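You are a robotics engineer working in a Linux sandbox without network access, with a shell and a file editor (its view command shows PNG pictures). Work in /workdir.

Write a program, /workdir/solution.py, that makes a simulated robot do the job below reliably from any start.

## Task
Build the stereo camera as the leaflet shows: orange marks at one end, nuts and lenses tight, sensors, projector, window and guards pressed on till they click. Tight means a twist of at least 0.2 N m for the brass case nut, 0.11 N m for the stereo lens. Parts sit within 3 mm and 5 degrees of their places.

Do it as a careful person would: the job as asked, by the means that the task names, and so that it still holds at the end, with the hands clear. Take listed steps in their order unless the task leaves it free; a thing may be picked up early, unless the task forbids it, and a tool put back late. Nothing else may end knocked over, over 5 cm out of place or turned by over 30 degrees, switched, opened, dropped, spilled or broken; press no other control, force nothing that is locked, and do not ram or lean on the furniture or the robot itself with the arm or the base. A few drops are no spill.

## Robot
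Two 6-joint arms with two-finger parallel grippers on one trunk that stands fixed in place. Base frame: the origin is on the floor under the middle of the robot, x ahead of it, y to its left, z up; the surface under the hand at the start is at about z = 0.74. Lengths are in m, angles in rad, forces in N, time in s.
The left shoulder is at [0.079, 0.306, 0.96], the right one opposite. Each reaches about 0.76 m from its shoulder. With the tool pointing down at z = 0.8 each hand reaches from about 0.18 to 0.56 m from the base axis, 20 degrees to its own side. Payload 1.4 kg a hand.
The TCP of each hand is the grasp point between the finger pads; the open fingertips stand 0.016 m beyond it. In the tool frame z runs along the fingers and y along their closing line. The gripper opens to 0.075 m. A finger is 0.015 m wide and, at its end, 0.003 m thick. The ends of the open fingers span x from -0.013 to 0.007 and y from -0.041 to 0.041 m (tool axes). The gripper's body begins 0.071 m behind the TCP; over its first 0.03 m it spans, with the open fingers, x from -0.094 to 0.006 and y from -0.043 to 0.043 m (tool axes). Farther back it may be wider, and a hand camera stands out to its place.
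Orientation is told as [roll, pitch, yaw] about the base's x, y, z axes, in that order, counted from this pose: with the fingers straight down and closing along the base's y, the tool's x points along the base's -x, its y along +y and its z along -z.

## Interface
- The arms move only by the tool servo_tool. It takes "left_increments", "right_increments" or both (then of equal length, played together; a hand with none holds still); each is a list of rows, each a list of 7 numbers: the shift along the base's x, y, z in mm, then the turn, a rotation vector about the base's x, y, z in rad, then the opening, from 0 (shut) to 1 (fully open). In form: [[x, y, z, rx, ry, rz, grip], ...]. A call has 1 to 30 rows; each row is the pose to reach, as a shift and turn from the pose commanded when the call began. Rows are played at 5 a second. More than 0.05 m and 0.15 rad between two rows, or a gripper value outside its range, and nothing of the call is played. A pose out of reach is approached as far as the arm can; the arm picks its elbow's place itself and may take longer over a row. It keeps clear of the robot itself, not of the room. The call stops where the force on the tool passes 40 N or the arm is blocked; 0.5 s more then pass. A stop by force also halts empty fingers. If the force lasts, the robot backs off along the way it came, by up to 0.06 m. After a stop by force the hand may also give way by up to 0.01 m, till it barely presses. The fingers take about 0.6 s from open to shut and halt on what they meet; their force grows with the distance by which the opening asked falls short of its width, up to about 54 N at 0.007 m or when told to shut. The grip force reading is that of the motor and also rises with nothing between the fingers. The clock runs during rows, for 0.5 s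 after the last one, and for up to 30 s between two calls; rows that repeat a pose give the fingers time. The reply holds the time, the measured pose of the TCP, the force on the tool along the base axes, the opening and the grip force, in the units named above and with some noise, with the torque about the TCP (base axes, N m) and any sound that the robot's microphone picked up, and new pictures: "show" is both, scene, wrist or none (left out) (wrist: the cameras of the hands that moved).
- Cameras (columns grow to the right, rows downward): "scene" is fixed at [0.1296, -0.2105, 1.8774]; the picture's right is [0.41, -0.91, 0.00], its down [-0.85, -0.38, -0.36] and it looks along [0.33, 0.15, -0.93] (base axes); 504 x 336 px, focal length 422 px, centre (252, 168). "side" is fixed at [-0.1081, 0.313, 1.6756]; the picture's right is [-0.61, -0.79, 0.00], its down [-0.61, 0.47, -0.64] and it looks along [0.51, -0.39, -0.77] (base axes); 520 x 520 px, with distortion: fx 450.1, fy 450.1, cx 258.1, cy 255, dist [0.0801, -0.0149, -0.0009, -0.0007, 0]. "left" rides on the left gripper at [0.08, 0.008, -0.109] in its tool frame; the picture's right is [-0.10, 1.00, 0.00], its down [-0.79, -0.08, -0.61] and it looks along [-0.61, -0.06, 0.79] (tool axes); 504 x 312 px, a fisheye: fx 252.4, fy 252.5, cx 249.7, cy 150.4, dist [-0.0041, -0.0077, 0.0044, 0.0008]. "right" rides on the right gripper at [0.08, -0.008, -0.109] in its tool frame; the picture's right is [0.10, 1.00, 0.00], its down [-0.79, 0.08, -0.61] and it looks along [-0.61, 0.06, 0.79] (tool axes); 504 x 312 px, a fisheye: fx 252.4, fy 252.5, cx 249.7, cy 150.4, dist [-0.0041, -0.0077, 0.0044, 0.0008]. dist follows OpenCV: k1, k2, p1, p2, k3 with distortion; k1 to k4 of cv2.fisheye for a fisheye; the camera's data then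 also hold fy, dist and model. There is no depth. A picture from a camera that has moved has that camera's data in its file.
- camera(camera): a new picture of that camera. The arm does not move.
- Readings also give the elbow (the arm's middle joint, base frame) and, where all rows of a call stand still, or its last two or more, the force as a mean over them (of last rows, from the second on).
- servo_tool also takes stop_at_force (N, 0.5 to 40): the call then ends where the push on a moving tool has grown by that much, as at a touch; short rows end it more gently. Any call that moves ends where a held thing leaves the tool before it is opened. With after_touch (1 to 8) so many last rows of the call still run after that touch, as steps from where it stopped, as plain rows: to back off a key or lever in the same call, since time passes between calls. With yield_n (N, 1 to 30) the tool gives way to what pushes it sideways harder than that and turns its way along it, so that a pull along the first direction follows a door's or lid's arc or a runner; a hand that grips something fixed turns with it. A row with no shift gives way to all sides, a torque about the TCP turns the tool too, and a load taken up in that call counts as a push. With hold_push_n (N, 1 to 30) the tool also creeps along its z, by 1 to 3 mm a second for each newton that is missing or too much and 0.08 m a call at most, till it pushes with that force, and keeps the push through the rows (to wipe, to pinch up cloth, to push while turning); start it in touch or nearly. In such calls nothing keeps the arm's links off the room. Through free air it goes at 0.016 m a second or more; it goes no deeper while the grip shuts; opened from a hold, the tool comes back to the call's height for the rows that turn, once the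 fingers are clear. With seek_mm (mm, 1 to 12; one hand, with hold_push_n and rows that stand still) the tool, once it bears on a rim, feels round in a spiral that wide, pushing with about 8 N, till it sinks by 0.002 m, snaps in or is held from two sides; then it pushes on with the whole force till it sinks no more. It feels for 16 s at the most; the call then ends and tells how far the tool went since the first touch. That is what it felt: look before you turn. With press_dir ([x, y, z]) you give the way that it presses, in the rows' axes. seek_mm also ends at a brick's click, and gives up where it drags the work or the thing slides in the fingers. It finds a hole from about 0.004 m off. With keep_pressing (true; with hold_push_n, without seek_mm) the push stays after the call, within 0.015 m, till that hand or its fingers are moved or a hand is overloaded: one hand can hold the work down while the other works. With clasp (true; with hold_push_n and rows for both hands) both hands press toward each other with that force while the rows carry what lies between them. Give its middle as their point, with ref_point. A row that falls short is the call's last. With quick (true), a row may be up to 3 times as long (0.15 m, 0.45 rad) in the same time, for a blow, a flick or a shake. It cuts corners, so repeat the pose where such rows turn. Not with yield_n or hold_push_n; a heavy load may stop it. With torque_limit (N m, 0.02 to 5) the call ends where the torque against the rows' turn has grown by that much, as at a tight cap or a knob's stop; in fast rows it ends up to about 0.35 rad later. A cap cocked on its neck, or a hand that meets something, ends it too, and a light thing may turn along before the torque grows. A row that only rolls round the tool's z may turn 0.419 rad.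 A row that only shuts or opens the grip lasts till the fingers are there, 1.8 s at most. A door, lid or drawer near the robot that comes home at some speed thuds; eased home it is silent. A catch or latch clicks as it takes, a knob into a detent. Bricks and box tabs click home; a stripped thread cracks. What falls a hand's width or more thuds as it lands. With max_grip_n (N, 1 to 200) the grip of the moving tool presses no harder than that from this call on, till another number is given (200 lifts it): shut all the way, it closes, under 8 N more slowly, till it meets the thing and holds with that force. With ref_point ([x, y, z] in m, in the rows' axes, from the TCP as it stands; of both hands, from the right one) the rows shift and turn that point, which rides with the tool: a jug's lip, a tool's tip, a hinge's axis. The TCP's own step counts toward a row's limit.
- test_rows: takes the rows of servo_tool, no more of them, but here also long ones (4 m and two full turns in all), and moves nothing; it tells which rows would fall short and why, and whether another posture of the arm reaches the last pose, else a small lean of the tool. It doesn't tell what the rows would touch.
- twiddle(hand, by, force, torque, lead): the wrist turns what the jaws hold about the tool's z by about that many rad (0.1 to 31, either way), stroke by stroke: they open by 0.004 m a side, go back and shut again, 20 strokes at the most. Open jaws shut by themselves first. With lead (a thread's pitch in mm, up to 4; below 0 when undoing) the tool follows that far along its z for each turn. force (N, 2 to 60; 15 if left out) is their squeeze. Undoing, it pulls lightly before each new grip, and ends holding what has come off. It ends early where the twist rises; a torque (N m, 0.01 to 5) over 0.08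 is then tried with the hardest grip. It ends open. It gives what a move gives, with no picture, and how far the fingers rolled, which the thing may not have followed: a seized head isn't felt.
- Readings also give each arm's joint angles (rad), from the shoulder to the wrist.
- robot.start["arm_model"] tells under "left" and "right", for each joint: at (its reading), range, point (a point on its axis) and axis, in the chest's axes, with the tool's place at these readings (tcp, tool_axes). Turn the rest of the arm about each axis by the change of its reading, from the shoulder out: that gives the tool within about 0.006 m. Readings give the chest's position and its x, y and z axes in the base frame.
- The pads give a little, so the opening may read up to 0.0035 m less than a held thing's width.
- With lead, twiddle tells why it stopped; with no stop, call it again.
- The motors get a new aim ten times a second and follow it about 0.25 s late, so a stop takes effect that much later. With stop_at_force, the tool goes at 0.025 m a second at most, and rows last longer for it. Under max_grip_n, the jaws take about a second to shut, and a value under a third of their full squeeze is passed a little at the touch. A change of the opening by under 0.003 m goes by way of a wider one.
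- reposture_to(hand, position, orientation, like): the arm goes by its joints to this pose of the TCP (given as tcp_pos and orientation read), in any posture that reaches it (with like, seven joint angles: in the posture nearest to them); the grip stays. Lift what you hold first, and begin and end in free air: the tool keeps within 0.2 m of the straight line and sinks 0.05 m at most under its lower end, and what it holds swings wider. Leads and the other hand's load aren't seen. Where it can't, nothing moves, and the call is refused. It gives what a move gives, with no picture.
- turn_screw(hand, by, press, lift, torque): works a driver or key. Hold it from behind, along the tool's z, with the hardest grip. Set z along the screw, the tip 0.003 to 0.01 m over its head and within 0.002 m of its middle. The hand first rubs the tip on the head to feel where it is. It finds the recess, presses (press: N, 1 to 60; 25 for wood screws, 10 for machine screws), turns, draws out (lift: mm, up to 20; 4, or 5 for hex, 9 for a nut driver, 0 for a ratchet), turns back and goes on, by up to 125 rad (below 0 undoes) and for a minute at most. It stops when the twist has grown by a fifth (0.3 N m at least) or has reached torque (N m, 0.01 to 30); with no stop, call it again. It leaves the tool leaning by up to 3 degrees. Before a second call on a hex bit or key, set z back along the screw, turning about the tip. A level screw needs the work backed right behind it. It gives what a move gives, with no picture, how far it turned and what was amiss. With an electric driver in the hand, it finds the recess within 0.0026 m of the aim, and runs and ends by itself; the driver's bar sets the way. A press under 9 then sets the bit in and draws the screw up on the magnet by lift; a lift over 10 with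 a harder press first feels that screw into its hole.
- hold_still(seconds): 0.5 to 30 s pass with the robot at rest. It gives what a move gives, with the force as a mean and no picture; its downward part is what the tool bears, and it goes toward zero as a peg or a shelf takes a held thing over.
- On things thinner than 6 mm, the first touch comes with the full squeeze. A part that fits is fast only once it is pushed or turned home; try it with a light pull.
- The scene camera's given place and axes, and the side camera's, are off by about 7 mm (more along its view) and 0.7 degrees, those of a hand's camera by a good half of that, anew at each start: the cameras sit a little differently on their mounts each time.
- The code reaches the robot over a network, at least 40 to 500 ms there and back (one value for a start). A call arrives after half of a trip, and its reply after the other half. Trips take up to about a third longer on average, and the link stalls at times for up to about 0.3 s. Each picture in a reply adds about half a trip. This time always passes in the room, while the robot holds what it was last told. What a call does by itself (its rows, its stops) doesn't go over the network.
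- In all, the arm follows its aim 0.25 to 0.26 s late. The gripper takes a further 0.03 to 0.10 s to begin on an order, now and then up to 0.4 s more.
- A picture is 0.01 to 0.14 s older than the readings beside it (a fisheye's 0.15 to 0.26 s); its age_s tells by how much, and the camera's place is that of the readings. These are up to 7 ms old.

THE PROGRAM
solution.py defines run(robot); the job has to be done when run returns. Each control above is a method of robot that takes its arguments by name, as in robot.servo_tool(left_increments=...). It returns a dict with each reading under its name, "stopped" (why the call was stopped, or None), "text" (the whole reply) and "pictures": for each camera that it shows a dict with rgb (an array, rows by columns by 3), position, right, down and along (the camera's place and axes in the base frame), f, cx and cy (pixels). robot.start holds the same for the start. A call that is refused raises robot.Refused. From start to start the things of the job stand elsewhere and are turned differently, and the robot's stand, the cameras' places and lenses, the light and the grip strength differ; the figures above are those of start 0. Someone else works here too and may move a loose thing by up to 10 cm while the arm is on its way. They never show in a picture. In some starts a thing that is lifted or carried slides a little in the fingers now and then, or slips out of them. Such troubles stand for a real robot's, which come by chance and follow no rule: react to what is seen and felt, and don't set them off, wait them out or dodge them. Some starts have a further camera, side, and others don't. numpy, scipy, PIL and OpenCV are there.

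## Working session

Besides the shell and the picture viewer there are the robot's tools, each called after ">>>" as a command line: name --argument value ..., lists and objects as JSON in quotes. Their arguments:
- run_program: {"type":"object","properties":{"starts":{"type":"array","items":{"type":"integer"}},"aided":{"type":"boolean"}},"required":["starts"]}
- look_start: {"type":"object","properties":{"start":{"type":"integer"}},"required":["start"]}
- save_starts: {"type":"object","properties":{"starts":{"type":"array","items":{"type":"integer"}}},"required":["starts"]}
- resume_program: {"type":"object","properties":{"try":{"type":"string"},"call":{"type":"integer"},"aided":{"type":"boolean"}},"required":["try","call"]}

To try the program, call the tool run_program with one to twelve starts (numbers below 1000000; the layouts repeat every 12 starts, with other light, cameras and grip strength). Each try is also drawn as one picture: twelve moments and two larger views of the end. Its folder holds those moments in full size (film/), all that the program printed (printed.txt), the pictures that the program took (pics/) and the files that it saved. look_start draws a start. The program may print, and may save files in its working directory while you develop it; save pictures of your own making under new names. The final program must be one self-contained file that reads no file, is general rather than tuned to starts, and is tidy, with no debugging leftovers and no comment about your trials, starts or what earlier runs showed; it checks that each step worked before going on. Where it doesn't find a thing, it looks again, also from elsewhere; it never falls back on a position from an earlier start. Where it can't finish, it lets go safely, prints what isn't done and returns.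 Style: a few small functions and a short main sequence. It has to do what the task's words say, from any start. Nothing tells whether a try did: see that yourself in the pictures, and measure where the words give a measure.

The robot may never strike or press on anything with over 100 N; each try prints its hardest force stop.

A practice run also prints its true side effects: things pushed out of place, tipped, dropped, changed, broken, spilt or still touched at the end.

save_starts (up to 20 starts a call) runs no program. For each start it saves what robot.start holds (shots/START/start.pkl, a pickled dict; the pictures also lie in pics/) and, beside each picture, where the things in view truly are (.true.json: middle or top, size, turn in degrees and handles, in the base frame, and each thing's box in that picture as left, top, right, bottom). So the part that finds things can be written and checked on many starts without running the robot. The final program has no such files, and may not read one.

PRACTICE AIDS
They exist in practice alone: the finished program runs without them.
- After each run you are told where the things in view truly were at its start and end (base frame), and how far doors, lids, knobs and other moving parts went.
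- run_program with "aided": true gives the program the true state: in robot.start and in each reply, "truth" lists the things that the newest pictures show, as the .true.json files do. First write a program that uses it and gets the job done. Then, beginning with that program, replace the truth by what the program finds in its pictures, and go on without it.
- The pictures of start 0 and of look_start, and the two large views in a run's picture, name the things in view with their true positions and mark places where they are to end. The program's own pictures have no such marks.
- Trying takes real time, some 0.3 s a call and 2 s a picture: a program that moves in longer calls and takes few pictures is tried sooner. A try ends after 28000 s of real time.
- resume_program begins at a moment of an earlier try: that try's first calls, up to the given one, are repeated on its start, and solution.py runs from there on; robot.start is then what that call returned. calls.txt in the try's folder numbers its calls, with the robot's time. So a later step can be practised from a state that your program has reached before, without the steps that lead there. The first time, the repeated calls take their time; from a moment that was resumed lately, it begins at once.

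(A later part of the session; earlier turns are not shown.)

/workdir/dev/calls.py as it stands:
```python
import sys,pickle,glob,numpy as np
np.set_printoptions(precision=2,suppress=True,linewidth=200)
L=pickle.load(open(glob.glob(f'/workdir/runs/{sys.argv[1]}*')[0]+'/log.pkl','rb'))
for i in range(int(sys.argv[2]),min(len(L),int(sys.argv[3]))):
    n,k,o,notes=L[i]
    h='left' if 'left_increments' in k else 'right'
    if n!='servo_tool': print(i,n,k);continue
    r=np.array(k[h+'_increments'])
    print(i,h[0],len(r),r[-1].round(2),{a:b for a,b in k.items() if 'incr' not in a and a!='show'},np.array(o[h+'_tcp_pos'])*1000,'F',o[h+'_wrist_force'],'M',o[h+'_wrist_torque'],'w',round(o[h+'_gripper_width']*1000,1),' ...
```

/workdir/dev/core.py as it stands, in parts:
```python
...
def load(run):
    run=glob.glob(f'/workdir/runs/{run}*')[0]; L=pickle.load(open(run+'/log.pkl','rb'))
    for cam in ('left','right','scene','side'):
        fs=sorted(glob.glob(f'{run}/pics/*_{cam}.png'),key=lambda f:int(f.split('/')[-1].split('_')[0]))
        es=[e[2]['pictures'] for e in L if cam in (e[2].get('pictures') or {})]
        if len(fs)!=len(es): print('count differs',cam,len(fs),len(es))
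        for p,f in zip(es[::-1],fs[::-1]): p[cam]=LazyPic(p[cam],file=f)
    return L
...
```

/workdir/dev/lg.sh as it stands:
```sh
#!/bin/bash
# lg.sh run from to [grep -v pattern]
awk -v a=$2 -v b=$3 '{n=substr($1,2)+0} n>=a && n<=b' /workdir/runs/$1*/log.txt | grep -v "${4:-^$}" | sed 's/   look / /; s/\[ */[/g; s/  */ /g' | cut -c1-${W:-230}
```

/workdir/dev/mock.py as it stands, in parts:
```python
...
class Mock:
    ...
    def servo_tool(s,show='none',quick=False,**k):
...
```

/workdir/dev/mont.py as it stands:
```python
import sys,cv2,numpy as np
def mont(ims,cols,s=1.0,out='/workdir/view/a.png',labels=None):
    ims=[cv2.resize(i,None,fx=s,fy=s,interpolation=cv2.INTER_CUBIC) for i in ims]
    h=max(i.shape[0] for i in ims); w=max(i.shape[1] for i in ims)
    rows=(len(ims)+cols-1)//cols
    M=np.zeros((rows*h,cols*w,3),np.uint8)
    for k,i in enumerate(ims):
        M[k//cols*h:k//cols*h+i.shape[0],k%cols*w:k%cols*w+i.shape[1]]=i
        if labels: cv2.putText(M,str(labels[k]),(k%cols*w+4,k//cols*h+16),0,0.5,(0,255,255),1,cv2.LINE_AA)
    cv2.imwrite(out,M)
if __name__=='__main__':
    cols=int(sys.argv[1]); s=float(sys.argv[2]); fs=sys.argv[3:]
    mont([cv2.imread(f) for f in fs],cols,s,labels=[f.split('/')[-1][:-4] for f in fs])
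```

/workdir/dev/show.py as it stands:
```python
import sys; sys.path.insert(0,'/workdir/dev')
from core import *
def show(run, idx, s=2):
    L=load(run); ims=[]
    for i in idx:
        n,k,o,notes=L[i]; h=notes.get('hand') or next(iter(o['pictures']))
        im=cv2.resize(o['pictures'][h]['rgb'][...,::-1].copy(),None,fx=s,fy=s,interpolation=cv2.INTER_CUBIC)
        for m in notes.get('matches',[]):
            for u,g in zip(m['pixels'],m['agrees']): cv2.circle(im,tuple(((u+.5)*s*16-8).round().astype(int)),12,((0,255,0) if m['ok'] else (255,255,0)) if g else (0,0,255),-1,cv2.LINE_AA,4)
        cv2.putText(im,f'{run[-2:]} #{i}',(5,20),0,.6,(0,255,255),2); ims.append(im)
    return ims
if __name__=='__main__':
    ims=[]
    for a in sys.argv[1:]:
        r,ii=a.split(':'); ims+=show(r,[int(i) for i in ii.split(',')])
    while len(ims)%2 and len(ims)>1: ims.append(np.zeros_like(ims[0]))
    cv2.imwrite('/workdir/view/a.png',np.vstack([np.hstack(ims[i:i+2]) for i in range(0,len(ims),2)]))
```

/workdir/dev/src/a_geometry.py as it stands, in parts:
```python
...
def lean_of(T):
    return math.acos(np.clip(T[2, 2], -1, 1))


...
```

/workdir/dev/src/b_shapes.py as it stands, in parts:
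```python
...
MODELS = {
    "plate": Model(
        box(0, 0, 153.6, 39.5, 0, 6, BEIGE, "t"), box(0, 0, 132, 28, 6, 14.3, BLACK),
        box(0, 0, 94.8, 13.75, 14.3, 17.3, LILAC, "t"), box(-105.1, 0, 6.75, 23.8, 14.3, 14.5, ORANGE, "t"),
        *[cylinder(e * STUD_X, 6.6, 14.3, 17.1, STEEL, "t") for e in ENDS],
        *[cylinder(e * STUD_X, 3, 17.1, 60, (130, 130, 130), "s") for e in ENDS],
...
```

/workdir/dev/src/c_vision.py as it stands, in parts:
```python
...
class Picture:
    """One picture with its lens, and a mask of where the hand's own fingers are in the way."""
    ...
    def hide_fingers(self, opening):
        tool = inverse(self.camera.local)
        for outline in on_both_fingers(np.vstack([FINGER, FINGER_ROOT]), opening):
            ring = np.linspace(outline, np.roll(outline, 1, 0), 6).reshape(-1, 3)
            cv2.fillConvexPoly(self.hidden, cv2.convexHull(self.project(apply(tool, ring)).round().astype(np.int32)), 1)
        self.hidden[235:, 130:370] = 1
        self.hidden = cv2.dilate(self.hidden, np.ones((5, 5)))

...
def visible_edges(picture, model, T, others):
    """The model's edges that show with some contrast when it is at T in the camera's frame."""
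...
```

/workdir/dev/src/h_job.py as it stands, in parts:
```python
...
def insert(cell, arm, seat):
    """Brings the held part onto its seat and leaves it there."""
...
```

View /workdir/view/a.png

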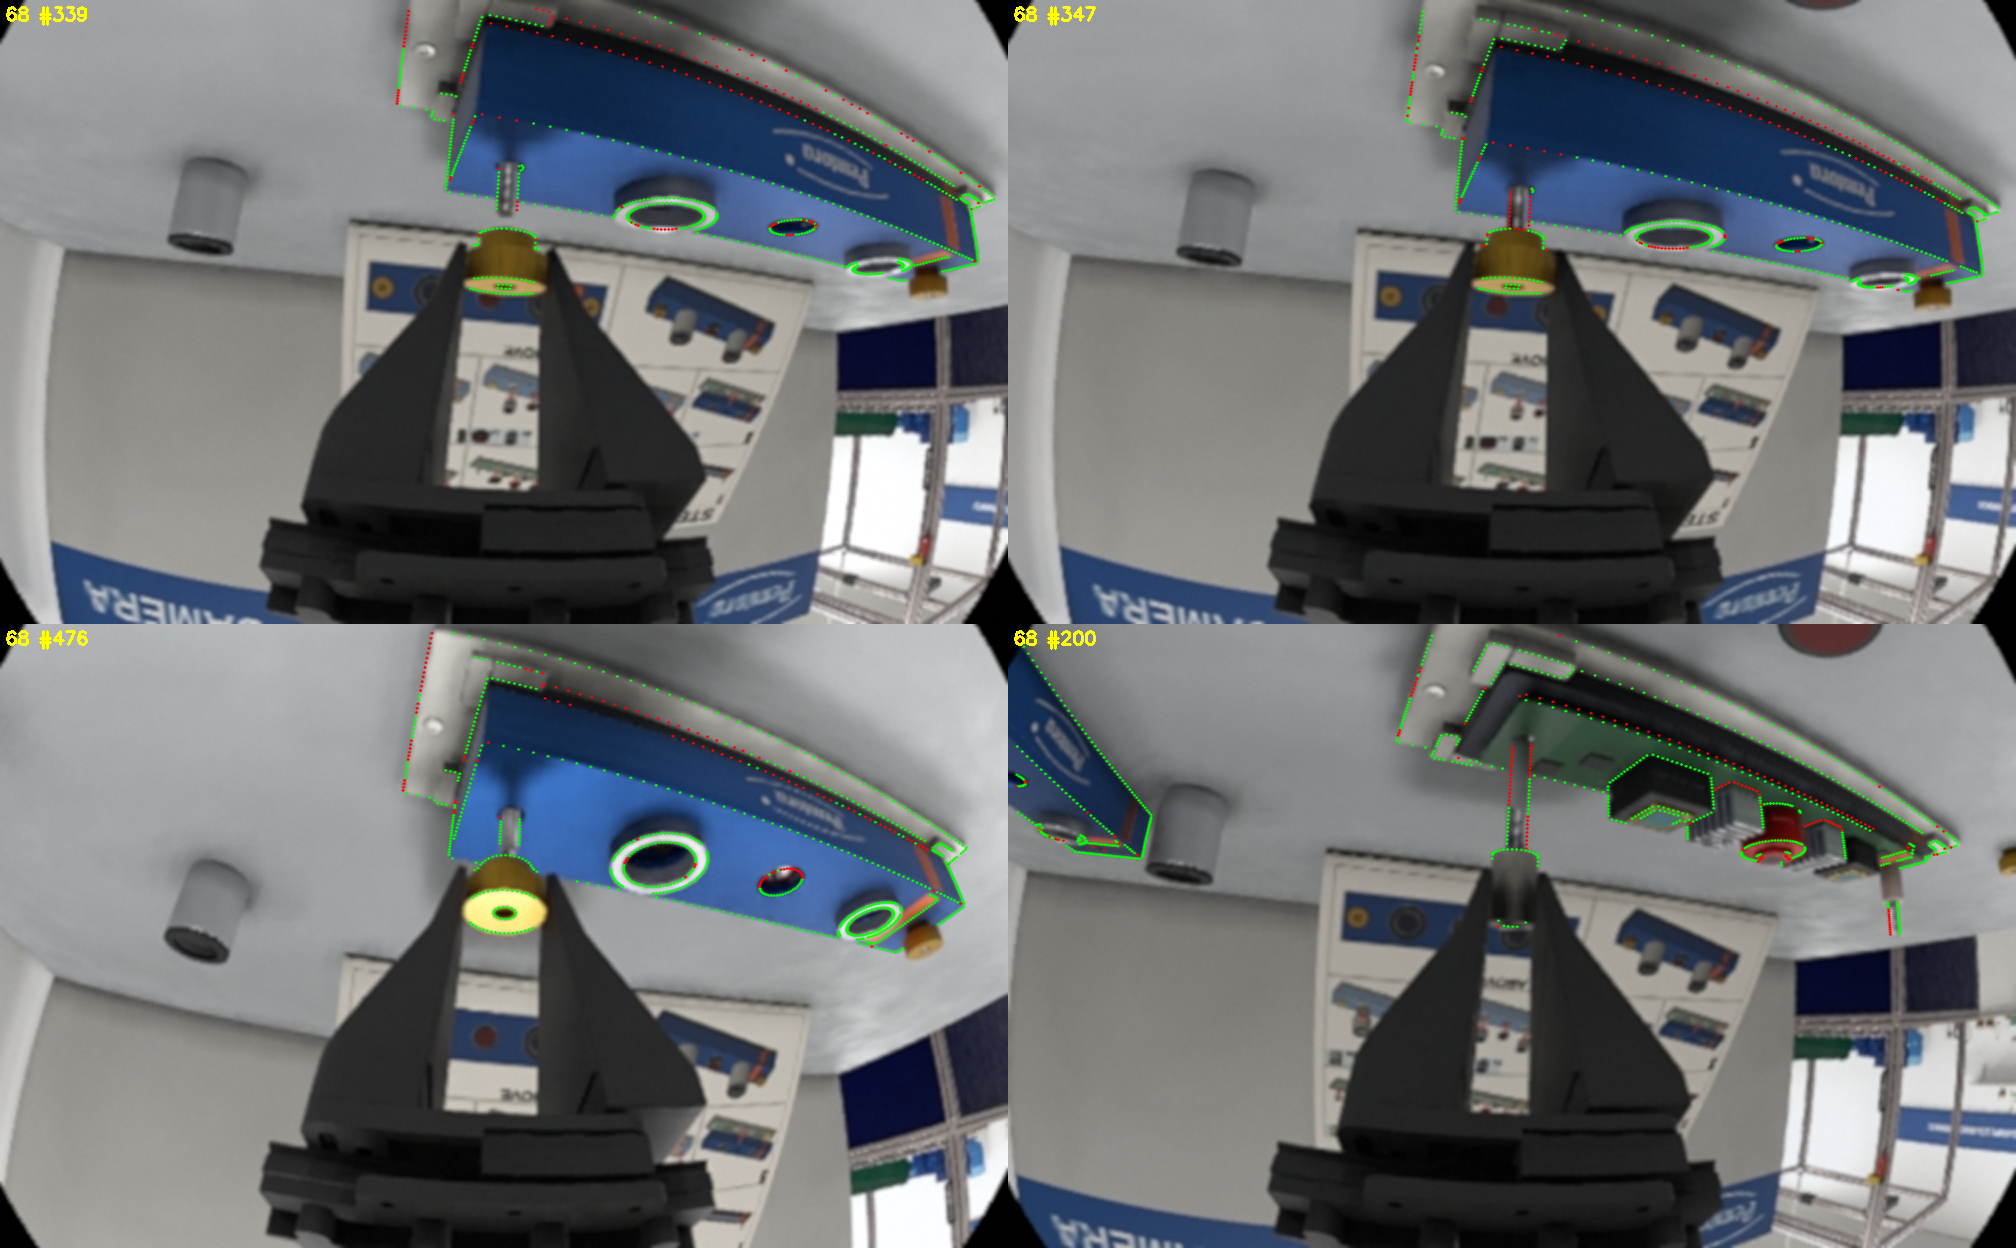

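```bash
cd /workdir; sed -n '1,4p;346,350p' runs/018_start68/calls.txt | cut -c1-200; cp solution.py dev/solution_018.py; cat > solution.py <<'EOF'
import numpy as np, time
def run(robot):
    s = robot.start
    hand = min(('left', 'right'), key=lambda h: s[h + '_tcp_pos'][2])
    def tell(o):
        t = [(x['name'], x['centre'], x['foot_top_z'], x['tilt']) for x in o.get('truth') or [] if x['foot_top_z'][0] > .775 or 'board' in x['name']]
        keys = ('clock', 'left', 'right', 'chest')
        print(o['clock'], o[hand + '_tcp_pos'], o[hand + '_wrist_force'], o.get('stopped'), [l for l in o['text'].split('\n') if l.strip() and not l.startswith(keys)], t)
    tell(s)
    o = robot.servo_tool(**{hand + '_increments': [[0, 0, 0, 0, 0, 0, 0]] * 2}, hold_push_n=8, seek_mm=4, press_dir=[0, 0, -1], show='wrist'); tell(o)
    o = robot.servo_tool(**{hand + '_increments': [[0, 0, 0, 0, 0, 0, 0]] * 4}, show='wrist'); tell(o)
EOF
```

```text
1 2.5 s servo_tool
2 5.4 s servo_tool
3 9.0 s servo_tool
4 17.9 s servo_tool
346 832.9 s servo_tool
347 835.0 s servo_tool
348 836.8 s servo_tool
349 838.8 s servo_tool
350 840.9 s servo_tool
```

>>> resume_program --try "018_start60" --call 42 --aided true

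```text
start 60: the program ran to its end; ended at 170 s after 2 calls; force stops 0; side effects: sc board is still touched; picture: runs/019_start60/film.png
truly, at the start (base frame, m): main circuit board middle [0.634, 0.242, 0.749], turned -1.0 degrees; white spacer middle [0.34, -0.154, 0.75], turned 134.0 degrees; white spacer middle [0.417, 0.153, 0.75], turned -113.0 degrees; camera shell middle [0.618, -0.437, 0.759], turned 75.0 degrees; image sensor middle [0.411, 0.037, 0.748], turned 41.0 degrees; image sensor middle [0.554, 0.083, 0.748], turned -38.0 degrees; pattern projector middle [0.341, 0.195, 0.75], turned 105.0 degrees; projector window middle [0.402, -0.128, 0.748], turned 25.0 degrees; brass case nut middle [0.341, 0.033, 0.747], turned 69.0 degrees; stereo lens middle [0.367, -0.316, 0.76], turned -112.0 degrees; lens guard middle [0.475, -0.303, 0.764], turned 128.0 degrees; brass case nut middle [0.463, 0.311, 0.747], turned -45.0 degrees; stereo lens middle [0.341, -0.409, 0.76], turned -41.0 degrees; lens guard middle [0.461, -0.445, 0.764], turned 92.0 degrees; camera back plate middle [0.475, -0.12, 0.773], turned -90.0 degrees
truly, at the end (base frame, m): main circuit board middle [0.467, -0.118, 0.795], turned -94.0 degrees; white spacer middle [0.34, -0.154, 0.75], turned 134.0 degrees; white spacer middle [0.417, 0.153, 0.75], turned -113.0 degrees; camera shell middle [0.618, -0.437, 0.759], turned 75.0 degrees; image sensor middle [0.411, 0.037, 0.748], turned 41.0 degrees; image sensor middle [0.554, 0.083, 0.748], turned -38.0 degrees; pattern projector middle [0.341, 0.195, 0.75], turned 105.0 degrees; projector window middle [0.402, -0.128, 0.748], turned 25.0 degrees; brass case nut middle [0.341, 0.033, 0.747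], turned 69.0 degrees; stereo lens middle [0.367, -0.316, 0.76], turned -112.0 degrees; lens guard middle [0.475, -0.303, 0.764], turned 128.0 degrees; brass case nut middle [0.463, 0.311, 0.747], turned -45.0 degrees; stereo lens middle [0.341, -0.409, 0.76], turned -41.0 degrees; lens guard middle [0.461, -0.445, 0.764], turned 92.0 degrees; camera back plate middle [0.475, -0.12, 0.773], turned -90.0 degrees; leaflet middle [0.736, -0.056, 0.873], turned -78.0 degrees
154.3 [0.4685, -0.0897, 0.8299] [2.8, -2.6, 2.5] None [] [('main circuit board', [0.471, -0.122, 0.809], [0.8, 0.818], 0)]
168.7 [0.4661, -0.0838, 0.814] [9.1, -7.9, -2.9] stopped in row 2 (left hand): it sank and bears again, or is held from two sides; the commanded pose is now the measured one ['the left tool went since the first touch: [-0.0027, 0.0052, -0.0184]', 'stopped in row 2 (left hand): it sank and bears again, or is held from two sides; the commanded pose is now the measured one'] [('main circuit board', [0.467, -0.118, 0.795], [0.77, 0.821], 8)]
170.2 [0.4654, -0.0845, 0.8135] [2.3, -1.3, -1.4] None [] [('main circuit board', [0.467, -0.118, 0.795], [0.77, 0.821], 8)]
```

>>> resume_program --try "018_start68" --call 347 --aided true

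```text
start 68: the program ran to its end; ended at 854 s after 2 calls; force stops 0; side effects: sc nut1 is still touched; picture: runs/020_start68/film.png
truly, at the start (base frame, m): main circuit board middle [0.575, 0.051, 0.749], turned 83.0 degrees; white spacer middle [0.638, -0.064, 0.75], turned 101.0 degrees; white spacer middle [0.356, -0.027, 0.75], turned 99.0 degrees; camera shell middle [0.53, -0.454, 0.759], turned 180.0 degrees; image sensor middle [0.466, 0.099, 0.748], turned 138.0 degrees; image sensor middle [0.353, 0.122, 0.748], turned 55.0 degrees; pattern projector middle [0.554, 0.348, 0.75], turned -131.0 degrees; projector window middle [0.382, -0.194, 0.748], turned -17.0 degrees; brass case nut middle [0.413, 0.093, 0.747], turned 78.0 degrees; stereo lens middle [0.357, -0.372, 0.76], turned -158.0 degrees; lens guard middle [0.618, -0.382, 0.764], turned 6.0 degrees; brass case nut middle [0.377, 0.306, 0.747], turned -87.0 degrees; stereo lens middle [0.327, -0.498, 0.76], turned 43.0 degrees; lens guard middle [0.479, -0.529, 0.764], turned -124.0 degrees; camera back plate middle [0.475, -0.12, 0.773], turned -90.0 degrees
truly, at the end (base frame, m): main circuit board middle [0.475, -0.12, 0.766], turned -90.0 degrees; white spacer middle [0.476, -0.236, 0.769], turned 57.0 degrees; white spacer middle [0.475, -0.004, 0.769], turned 112.0 degrees; camera shell middle [0.475, -0.12, 0.773], turned -90.0 degrees; image sensor middle [0.475, -0.182, 0.767], turned 90.0 degrees; image sensor middle [0.475, -0.058, 0.767], turned -2.0 degrees; pattern projector middle [0.475, -0.12, 0.768], turned -177.0 degrees; projector window middle [0.382, -0.194, 0.748], turned -17.0 degrees; brass case nut middle [0.475, -0.004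, 0.791], turned 37.0 degrees; stereo lens middle [0.357, -0.372, 0.76], turned -158.0 degrees; lens guard middle [0.618, -0.382, 0.764], turned 6.0 degrees; brass case nut middle [0.476, -0.236, 0.797], turned -172.0 degrees; stereo lens middle [0.327, -0.498, 0.76], turned 43.0 degrees; lens guard middle [0.479, -0.529, 0.764], turned -124.0 degrees; camera back plate middle [0.475, -0.12, 0.773], turned -90.0 degrees; leaflet middle [0.774, -0.086, 0.873], turned -87.0 degrees
835.0 [0.4679, -0.2379, 0.8148] [-1.0, -1.2, 3.6] None [] [('main circuit board', [0.475, -0.12, 0.766], [0.757, 0.775], 0), ('brass case nut', [0.475, -0.005, 0.791], [0.784, 0.799], 0), ('brass case nut', [0.473, -0.237, 0.807], [0.8, 0.815], 0)]
852.8 [0.4691, -0.2354, 0.8018] [-4.3, -1.8, 11.2] None ['the right tool went since the first touch: [0.0004, 0.0004, -0.001]'] [('main circuit board', [0.475, -0.12, 0.766], [0.757, 0.775], 0), ('brass case nut', [0.475, -0.004, 0.791], [0.784, 0.799], 0), ('brass case nut', [0.476, -0.236, 0.797], [0.79, 0.805], 0)]
854.2 [0.4691, -0.2355, 0.8018] [-4.6, -1.9, 11.3] None [] [('main circuit board', [0.475, -0.12, 0.766], [0.757, 0.775], 0), ('brass case nut', [0.475, -0.004, 0.791], [0.784, 0.799], 0), ('brass case nut', [0.476, -0.236, 0.797], [0.79, 0.805], 0)]
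```

```bash
cd /workdir; W=200 dev/lg.sh 018_start62 28 40;  W=200 dev/lg.sh 018_start62 292 304; W=200 dev/lg.sh 018_start62 455 482; W=200 dev/lg.sh 018_start65 478 496
```

```text
#28 139s scan_long r(0.400 -0.398 0.948 y69 t-8) lag[-0.4 -1.3 2.1] F[2.4 0.3 0.7] Mz-0.01 w75.1 pla93/263 she94/415 gua91/151 len97/38 win98/43 spa97/36
#30 148s scan_long l(0.254 0.302 0.951 y-0 t-5) lag[0.1 -1.1 -0.3] F[-0.8 0.6 -0.9] Mz0.01 w75.0 pla94/461 boa100/24 pro100/110 sen100/32 sen100/45 spa94/33
#30 148s admit nut B[-209.2 -206.2 0.0 y90.1 t0.0]T[-209 -206 0 y92 t0] [0.23, 0.091]
#30 148s admit nut B[-147.1 -208.5 0.0 y90.1 t0.0]T[-147 -208 0 y93 t0] [0.227, 0.029]
#31 153s scan_long l(0.400 0.297 0.950 y45 t-0) lag[0.1 1.2 0.1] F[-1.6 -0.4 -1. ] Mz-0.04 w75.0 boa89/302 pro99/82
#32 156s scan_long l(0.499 0.302 0.951 y46 t14) lag[0.7 -0.1 -1.3] F[0. -0.1 0.5] Mz-0.04 w75.0 
#33 159s scan_long l(0.501 0.397 0.978 y46 t20) lag[-0.1 1.5 2.2] F[2.4 1. 1. ] Mz0.04 w75.0 
#35 165s scan_long r(0.251 -0.302 0.948 y-0 t-8) lag[0.1 1.3 0.2] F[-0.4 -0.1 0.2] Mz0.04 w75.1 pla97/429 she91/53 boa90/88 gua100/40 gua83/174 len100/51 win98/47 sen100/64 nut96/90 nut98/89 spa100/40
#35 165s admit lens B[428.4 -133.0 0.0 y90.1 t0.0]T[428 -133 0 y158 t0] [0.302, -0.547]
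#35 165s found@165s all
#35 165s PICK board B[-134.3 105.0 0.0 y2.1 t0.0]T[-134 105 0 y2 t0] right merit 0.85 grip x30
#36 171s scan_long r(0.534 -0.016 0.822 y2 t29) lag[-0.4 0.4 -2.8] F[-2. -2.6 0. ] Mz0.08 w31.2 board B[-134.4 105.1 0.0 y2.1 t0.0]T[-134 105 0 y2 t0] she73/58 boa77/344 spa96/80
#37 173s pick_up r(0.537 -0.014 0.792 y2 t29) lag[-1.2 -0.4 -4.7] F[0.6 -0.1 0.6] Mz-0.01 w31.2 board B[-134.4 105.1 0.0 y2.1 t0.0]T? pla96/43 boa!28/132 spa98/86
#37 173s forget board B[-134.4 105.1 0.0 y2.1 t0.0]T? pick_up
#37 173s <#37 the board is no longer where it lay>
#39 182s scan_long l(0.502 0.203 0.951 y-22 t15) lag[-1. -1.6 -0.6] F[-4.3 1.1 -0.7] Mz0.04 w75.0 pla97/649 spa100/34 spa88/52
#39 182s admit board B[-224.9 105.6 0.0 y2.3 t0.0]T[-225 106 0 y2 t0] [0.542, 0.106]
#39 182s PICK board B[-224.9 105.6 0.0 y2.3 t0.0]T[-225 106 0 y2 t0] left merit 0.82 grip x-30
#40 186s scan_long l(0.536 0.135 0.823 y2 t29) lag[-2.3 -0. -2.5] F[0. -0.3 0.5] Mz0.02 w31.0 board B[-224.7 106.1 0.0 y2.2 t0.0]T[-225 106 0 y2 t0] pla92/23 boa79/368
#292 803s !! None right hand out of reach, approached as far as the arm can: row 26 (row 26: the arm would meet the robot's body; short by 0.013 m and 0.0 rad)
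#295 810s scan_long r(0.228 0.024 0.821 y74 t22) lag[-0.3 0.3 -1.5] F[0.5 0.3 1.4] Mz0.03 w39.6 nut B[-148.0 -208.4 0.4 y92.2 t0.0]T[-147 -208 0 y93 t0] pla81/77 she93/139 nut97/68 nut97/91
#296 812s pick_up r(0.228 0.024 0.785 y72 t22) lag[-1. 0. -1.] F[0.4 -0.1 0.4] Mz0.00 w39.6 nut B[-148.0 -208.3 0.4 y88.2 t0.0]T[-147 -208 0 y93 t0] pla81/70 she87/80 nut89/83 nut91/89
#298 815s !! None right hand out of reach, approached as far as the arm can: row 2 (row 2: the arm would meet the robot's body; short by 0.006 m and 0.017 rad)
#299 816s !! None right hand out of reach, approached as far as the arm can: row 1 (row 1: the arm would meet the robot's body; short by 0.006 m and 0.0 rad)
#299 816s pick_up r(0.228 0.025 0.773 y69 t22) lag[0. 0. 0.] F[0.1 0.4 1.1] Mz0.02 w39.6 nut B[-148.0 -208.3 0.4 y88.1 t0.0]T[-147 -208 0 y93 t0] pla78/68 she89/81 nut96/100
#300 817s !! None right hand out of reach, approached as far as the arm can: row 1 (row 1: the arm would meet the robot's body; short by 0.004 m and 0.0 rad)
#301 818s !! None right hand out of reach, approached as far as the arm can: row 1 (row 1: the arm would meet the robot's body; short by 0.004 m and 0.0 rad)
#303 821s forget nut B[-148.0 -208.3 0.4 y88.1 t0.0]T[-147 -208 0 y93 t0] pick_up
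#303 821s <#303 the fingers didn't close on the nut>
#455 1292s screw_down r(0.438 -0.060 0.823 y113 t15) lag[0.6 -1.2 -3.3] F[-0.2 1. -0.5] Mz-0.01 w38.4 lens B[-61.6 -1.1 48.0 y-0.2 t0.3]T[-62 0 47 y-148 t0] pla64/43 she76/133 len56/41
#457 1295s !! stopped in row 3 (right hand): the torque grew by the amount asked; the commanded pose is now the measured one stopped in row 3 (right hand): the torque grew by the amount asked; the com
#458 1296s SCREWED 0.05 lens B[-61.6 -1.1 48.0 y-0.2 t0.3]T[-62 0 47 y-148 t0]
#458 1296s PICK lens B[332.5 -160.9 0.2 y93.9 t0.0]T[331 -160 0 y-136 t0] right merit 0.93 grip x0
#462 1309s scan_long r(0.269 -0.445 0.831 y-46 t22) lag[1.3 -1. -0.4] F[0.3 0.5 0.1] Mz0.03 w45.6 lens B[332.6 -160.9 0.2 y93.9 t0.0]T[331 -160 0 y-136 t0] pla100/115 she90/47 gua93/176 gua81/172 len7
#463 1312s pick_up r(0.271 -0.447 0.811 y-46 t22) lag[0. -0.2 -2.4] F[-0.7 0.6 1.4] Mz0.02 w45.6 lens B[332.6 -160.9 0.2 y93.9 t0.0]T[331 -160 0 y-136 t0] pla100/95 she100/27 gua89/135 len!40/24 win10
#463 1312s forget lens B[332.6 -160.9 0.2 y93.9 t0.0]T[331 -160 0 y-136 t0] pick_up
#463 1312s <#463 the lens is no longer where it lay>
#465 1319s scan_long l(0.498 0.202 0.951 y-22 t14) lag[0.8 -0.2 -1.3] F[-3. 1.6 -0.5] Mz0.03 w74.8 pla80/174 she98/325 len78/46 nut83/62 nut95/80
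#466 1326s scan_long l(0.451 0.143 0.922 y69 t-8) lag[-0.4 -2.7 -2.3] F[-3.1 1.2 -1.4] Mz-0.07 w74.8 
#467 1331s scan_long l(0.401 0.298 0.949 y-0 t3) lag[-0.3 0.6 1.1] F[-0.4 -1.2 -1.2] Mz0.05 w74.8 pla97/179 she83/151 len83/38 nut76/56
#468 1337s scan_long l(0.400 0.399 0.949 y-69 t-8) lag[0.2 0.6 0.5] F[2.2 -1. 0.8] Mz0.00 w74.8 
#470 1346s scan_long r(0.499 -0.201 0.952 y22 t12) lag[0.7 0.8 -2. ] F[-2.7 -0.3 -1.3] Mz-0.01 w75.2 pla78/62 she82/161 len100/55 nut100/55
#471 1353s scan_long r(0.449 -0.142 0.921 y-69 t-8) lag[1.8 1.5 -1.6] F[-2.6 -0.5 -0.3] Mz0.03 w75.2 pla81/65 she81/213 nut81/67
#471 1353s admit lens B[333.3 -160.8 0.2 y90.0 t0.0]T[331 -160 0 y-136 t0] [0.275, -0.452]
#471 1353s PICK lens B[333.3 -160.8 0.2 y90.0 t0.0]T[331 -160 0 y-136 t0] right merit 0.93 grip x0
#472 1359s scan_long r(0.272 -0.444 0.831 y-50 t21) lag[0. -1.3 -1.3] F[-0.3 2.1 -1.3] Mz-0.06 w46.2 lens B[332.9 -160.8 0.2 y93.3 t0.0]T[331 -160 0 y-136 t0] pla100/103 she100/24 gua88/185 gua78/165 
#473 1362s pick_up r(0.272 -0.446 0.811 y-47 t22) lag[-0.6 -0.2 -2.1] F[-0.2 0.6 0.7] Mz-0.03 w46.2 lens B[332.9 -160.8 0.2 y93.2 t0.0]T[331 -160 0 y-136 t0] pla100/87 gua92/143 len!42/25 win99/72
#473 1362s forget lens B[332.9 -160.8 0.2 y93.2 t0.0]T[331 -160 0 y-136 t0] pick_up
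#473 1362s <#473 the lens is no longer where it lay>
#475 1369s scan_long l(0.499 0.203 0.952 y-22 t15) lag[0.5 -1.1 -2.2] F[-2.6 0.9 -1.8] Mz0.02 w74.8 pla86/186 she98/327 len80/48 nut84/63 nut98/82
#476 1376s scan_long l(0.448 0.143 0.922 y68 t-8) lag[1.8 -3.1 -2.1] F[-2.3 0.8 -0.6] Mz-0.03 w74.8 
#477 1381s scan_long l(0.402 0.297 0.949 y-0 t3) lag[-1.3 1. 1.3] F[1.7 -1.2 -0.5] Mz0.04 w74.8 pla94/173 she80/150 len84/41 nut81/61
#478 1387s scan_long l(0.400 0.399 0.949 y-69 t-8) lag[0.2 1. 0.7] F[2.1 0.2 0.2] Mz0.06 w74.8 
#480 1396s scan_long r(0.498 -0.199 0.951 y23 t11) lag[1.3 -1.1 -0.7] F[-2.6 -0.8 -1. ] Mz-0.05 w75.3 pla85/67 she85/166 len100/55 nut100/55
#481 1404s scan_long r(0.450 -0.143 0.921 y-68 t-8) lag[0.3 3.5 -1.4] F[-2.2 -1.1 -0.6] Mz0.00 w75.3 pla83/67 she83/215 nut85/67
#481 1404s admit lens B[334.0 -160.8 0.2 y90.2 t0.0]T[331 -160 0 y-136 t0] [0.275, -0.452]
#481 1404s PICK lens B[334.0 -160.8 0.2 y90.2 t0.0]T[331 -160 0 y-136 t0] right merit 0.93 grip x0
#482 1410s scan_long r(0.269 -0.444 0.831 y-50 t22) lag[1.8 -1.8 -1.4] F[1.7 -0.6 -0.5] Mz-0.01 w46.1 lens B[334.0 -160.8 0.2 y90.2 t0.0]T[331 -160 0 y-136 t0] pla100/102 she96/23 gua90/191 gua82/175 
#482 1410s forget lens B[334.0 -160.8 0.2 y90.2 t0.0]T[331 -160 0 y-136 t0] scan
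#482 1410s <#482 the lens is no longer where it lay>
#480 1213s try_entry r(0.527 0.079 0.821 y39 t36) lag[-7.9 -7.7 -17.1] F[0.3 0.5 3.3] Mz0.03 w28.1 lens B[-62.3 -0.1 49.7 y-0.0 t0.1]T[-62 -1 50 y-13 t0] pla96/68 she68/202 len*85/63 nut99/73
#480 1213s entry True [0. 0.]
#481 1215s push_home r(0.527 0.079 0.821 y39 t36) lag[-8.3 -7. -15.8] F[-1.6 -0.5 1.9] Mz0.00 w28.1 lens B[-62.3 -0.1 49.6 y-0.0 t0.0]T[-61 -1 50 y-13 t0] pla96/68 she68/202 len*86/63 nut100/72
#482 1216s home True 
#485 1221s is_seated r(0.527 0.079 0.868 y39 t36) lag[-0. -0.3 3.6] F[-1.1 0. -1.5] Mz0.01 w45.4 lens B[-62.6 0.3 49.6 y-0.1 t0.4]T[-61 -1 50 y-13 t0] pla100/49 she89/152 len70/49 nut96/81
#485 1221s SEATED True lens B[-62.6 0.3 49.6 y-0.1 t0.4]T[-61 -1 50 y-13 t0]
#487 1231s screw_down l(0.542 0.076 0.867 y56 t37) lag[-0.6 0.3 7.1] F[8.9 -7.2 0.4] Mz-0.01 w39.3 lens B[-63.0 0.7 49.1 y-0.1 t0.9]T[-61 -1 50 y-13 t0] pla!20/10 she!11/19 len!5/5 nut!9/7 pla97/32 sh
#488 1233s screw_down l(0.526 0.083 0.846 y54 t37) lag[-9.4 -1.1 -35.4] F[-8.2 5. 6.1] Mz0.03 w39.2 lens B[-62.8 0.6 49.4 y-0.1 t0.6]T[-61 -1 50 y-13 t0] pla!23/10 she!8/14 len!17/19 nut!7/5 pla96/52 
#492 1240s <#492 the fingers didn't hold the lens>
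#493 1242s screw_down l(0.529 0.076 0.862 y55 t36) lag[-1.1 2.3 -1.6] F[5.2 -3.2 1.8] Mz0.02 w39.1 lens B[-62.8 0.6 49.4 y-0.1 t0.6]T[-62 0 50 y-13 t0] pla89/42 she86/144 len!54/49 nut100/73
#494 1244s screw_down l(0.527 0.078 0.823 y55 t36) lag[3.4 0.2 -1.3] F[-9.5 5.9 -1.3] Mz0.02 w39.1 lens B[-62.7 0.4 49.7 y-0.1 t0.5]T[-62 0 50 y-13 t0] pla91/59 she69/207 len67/80 nut98/46
```

```bash
cd /workdir; python dev/calls.py 018_start65 485 498 j; W=300 dev/lg.sh 018_start65 487 498;  python dev/show.py 018_start65:487,488 018_start62:462,463
```

```text
485 r 6 [ 0.74 -0.53 51.08 -0.    0.   -0.    0.6 ] {} [519.3  88.4 872.6] F [-1.1, 0.0, -1.5] M [0.02, -0.06, 0.01] w 45.4 g 0.1   J [0.688, 0.984, 0.0, 0.888, 0.621, 1.527, 0.026]
486 r 19 [-256.04 -505.69   42.61   -0.06    0.56   -1.15    0.6 ] {} [ 263.  -415.2  920.5] F [-0.5, 0.9, -0.3] M [-0.02, -0.06, -0.02] w 45.4 g 0.0   J [-0.538, -0.068, 0.0, 2.117, 0.969, 1.536, -0.019]
487 l 18 [ 274.44 -325.66  -59.66    0.42   -0.37    0.45    0.51] {} [522.9  91.6 852.5] F [8.9, -7.2, 0.4] M [0.0, 0.14, -0.01] w 39.3 g 0.2   J [0.539, 1.204, 0.0, 0.476, 1.492, 2.178, 1.456]
488 l 6 [-13.8    2.67 -51.95   0.02   0.07  -0.01   0.51] {} [517.9  95.7 843. ] F [-8.2, 5.0, 6.1] M [-0.19, -0.25, 0.03] w 39.2 g 0.0   J [0.548, 1.119, 0.0, 0.688, 1.367, 2.211, 1.452]
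489 l 2 [ 2.53 -3.41 -7.62 -0.01 -0.    0.01  0.51] {} [517.8  95.1 842.9] F [-3.3, 1.4, 10.8] M [-0.17, -0.2, 0.01] w 39.2 g 0.0   J [0.548, 1.154, 0.0, 0.62, 1.415, 2.208, 1.463]
490 l 2 [ 2.87 -3.4  -7.58 -0.01 -0.    0.01  0.51] {} [517.9  94.7 842.6] F [-4.6, 2.7, 13.3] M [-0.18, -0.25, -0.04] w 38.9 g 0.2   J [0.548, 1.164, 0.0, 0.604, 1.426, 2.208, 1.464]
491 l 1 [ 0. -0.  0.  0. -0.  0.  0.] {'max_grip_n': 35} [525.8  90.9 842. ] F [-2.1, -0.2, 11.4] M [0.08, -0.09, 0.0] w 0.3 g 16.5   J [0.552, 1.185, 0.0, 0.564, 1.417, 2.22, 1.47]
492 l 2 [-0.    0.    0.    0.   -0.    0.    0.51] {'max_grip_n': 200} [539.2  82.8 842.1] F [-0.6, -0.9, 11.5] M [0.03, 0.05, 0.1] w 38.9 g 0.0   J [0.552, 1.173, 0.0, 0.586, 1.335, 2.224, 1.477]
493 l 7 [ 8.01  3.03 66.44  0.   -0.06 -0.01  0.51] {} [523.   88.5 860.5] F [5.2, -3.2, 1.8] M [0.02, 0.0, 0.02] w 39.1 g 0.1   J [0.55, 1.18, 0.0, 0.497, 1.484, 2.196, 1.471]
494 l 5 [  0.8   -0.26 -38.95  -0.    -0.    -0.     0.51] {} [519.3  90.3 821.2] F [-9.5, 5.9, -1.3] M [-0.01, 0.0, 0.02] w 39.1 g 0.1   J [0.552, 1.134, 0.0, 0.74, 1.29, 2.196, 1.473]
495 l 1 [-0.  0.  0.  0.  0.  0.  0.] {'max_grip_n': 35} [521.6  89.  823. ] F [-5.6, 3.2, 1.2] M [0.01, -0.04, -0.02] w 28.6 g 31.9   J [0.552, 1.154, 0.0, 0.696, 1.314, 2.196, 1.473]
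496 l 23 [  4.23  13.84 -12.76  -0.15   0.08  -2.79   0.  ] {'torque_limit': 0.21000000000000002} [532.5  99.5 823.6] F [-1.1, -0.2, 3.3] M [0.05, -0.17, 0.02] w 28.6 g 31.0   J [0.279, 1.155, 0.0, 0.691, 1.314, 0.941, -1.581]
497 l 1 [ 5.63 -4.98 16.95 -0.02 -0.03 -0.01  0.  ] {} [533.2  98.3 824. ] F [-8.5, 1.7, -0.7] M [-0.23, -0.15, 0.01] w 28.6 g 31.5   J [0.281, 1.176, 0.0, 0.649, 1.342, 0.939, -1.585]
#487 1231s screw_down l(0.542 0.076 0.867 y56 t37) lag[-0.6 0.3 7.1] F[8.9 -7.2 0.4] Mz-0.01 w39.3 lens B[-63.0 0.7 49.1 y-0.1 t0.9]T[-61 -1 50 y-13 t0] pla!20/10 she!11/19 len!5/5 nut!9/7 pla97/32 she87/131 len59/41 nut93/53
#488 1233s screw_down l(0.526 0.083 0.846 y54 t37) lag[-9.4 -1.1 -35.4] F[-8.2 5. 6.1] Mz0.03 w39.2 lens B[-62.8 0.6 49.4 y-0.1 t0.6]T[-61 -1 50 y-13 t0] pla!23/10 she!8/14 len!17/19 nut!7/5 pla96/52 she80/169 len56/67 nut99/92
#492 1240s <#492 the fingers didn't hold the lens>
#493 1242s screw_down l(0.529 0.076 0.862 y55 t36) lag[-1.1 2.3 -1.6] F[5.2 -3.2 1.8] Mz0.02 w39.1 lens B[-62.8 0.6 49.4 y-0.1 t0.6]T[-62 0 50 y-13 t0] pla89/42 she86/144 len!54/49 nut100/73
#494 1244s screw_down l(0.527 0.078 0.823 y55 t36) lag[3.4 0.2 -1.3] F[-9.5 5.9 -1.3] Mz0.02 w39.1 lens B[-62.7 0.4 49.7 y-0.1 t0.5]T[-62 0 50 y-13 t0] pla91/59 she69/207 len67/80 nut98/46
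#498 1261s screw_down l(0.536 0.079 0.831 y56 t36) lag[-4.3 0.7 -7.4] F[1.8 -0.7 2.4] Mz-0.02 w38.7 lens B[-62.6 0.5 49.1 y-0.1 t0.5]T[-62 0 49 y-170 t0] pla81/47 she72/165 len83/85 nut96/54
```

View /workdir/view/a.png

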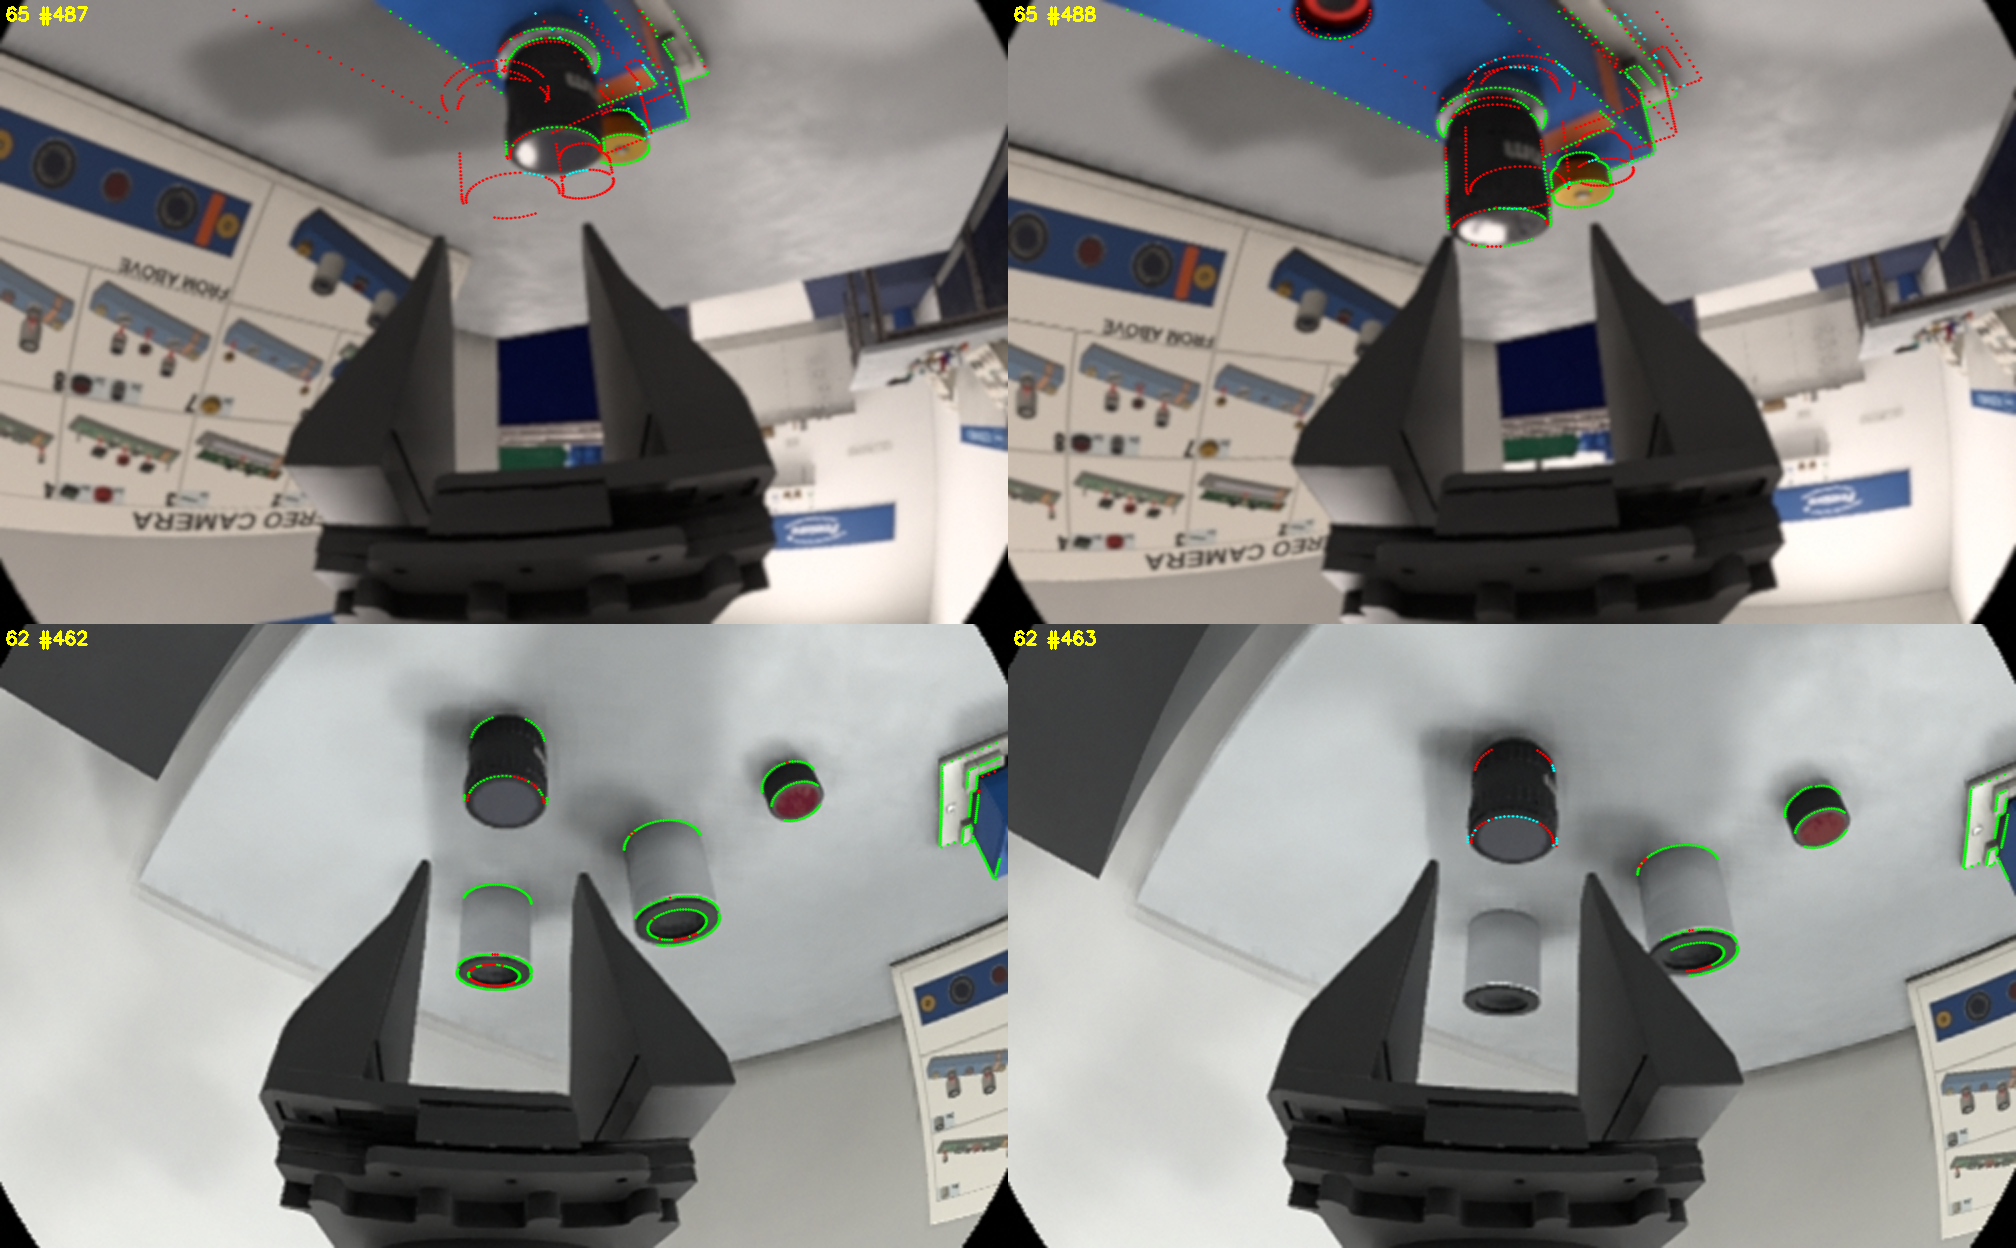

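```bash
cd /workdir; cat > dev/t32.py <<'EOF'
import sys; sys.path.insert(0,'/workdir/dev')
from core import *
L=load('018_start62'); n,k,o,notes=L[463]
for kind,T,p in notes['things']: print(kind,T[:3,3].round(4),round(math.degrees(lean_of(T)),2),p, np.abs(T[:3,:3]@T[:3,:3].T-np.eye(3)).max())
print(notes['camera'], np.abs(notes['camera'][:3,:3]@notes['camera'][:3,:3].T-np.eye(3)).max())
for m in notes['matches']: print(m['kind'],m['score'],m['count'],len(m['pixels']),np.abs(m['T'][:3,:3]@m['T'][:3,:3].T-np.eye(3)).max())
m=[m for m in notes['matches'] if m['kind']=='lens'][0]
class C: local=m['mount']
pic=Picture(o['pictures']['right'],C); pic.hide_fingers(o['right_gripper_width'])
e=visible_edges(pic,MODELS['lens'],m['expected'],[]); print(len(e.points))
EOF
python dev/t32.py
```

```text
plate [ 0.44 -0.12  0.74] 0.05 None 6.106226635438361e-15
shell [ 0.44 -0.12  0.75] 0.09 plate 1.1213252548714081e-14
board [ 0.44 -0.12  0.76] 0.14 plate 9.103828801926284e-15
guard [ 0.38 -0.43  0.74] 0.0 None 7.438494264988549e-15
guard [ 0.37 -0.54  0.74] 0.0 None 7.993605777301127e-15
lens [ 0.44 -0.06  0.79] 0.38 shell 2.2870594307278225e-14
lens [ 0.28 -0.45  0.74] 0.0 None 1.887379141862766e-15
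projector [ 0.44 -0.12  0.76] 0.19 board 9.43689570931383e-15
window [ 0.37 -0.36  0.74] 0.0 None 6.217248937900877e-15
sensor [ 0.44 -0.18  0.76] 0.21 board 1.1102230246251565e-14
sensor [ 0.44 -0.06  0.76] 0.32 board 8.548717289613705e-15
nut [ 0.44 -0.    0.78] 0.41 plate 1.1546319456101628e-14
nut [ 0.44 -0.23  0.79] 0.82 plate 1.1324274851176597e-14
spacer [ 0.44 -0.    0.76] 1.1 plate 9.992007221626409e-15
spacer [ 0.44 -0.24  0.76] 1.46 plate 9.103828801926284e-15
[[ 0.65  0.39  0.65  0.18]
 [ 0.76 -0.31 -0.58 -0.37]
 [-0.03  0.87 -0.5   0.89]
 [ 0.    0.    0.    1.  ]] 3.3306690738754696e-15
plate 1.0 95 95 7.882583474838611e-15
shell 1.0 27 27 1.0769163338864018e-14
guard 0.8881578947368421 135 152 9.2148511043888e-15
lens 0.4 24 60 4.218847493575595e-15
window 1.0 73 73 7.66053886991358e-15
60
```

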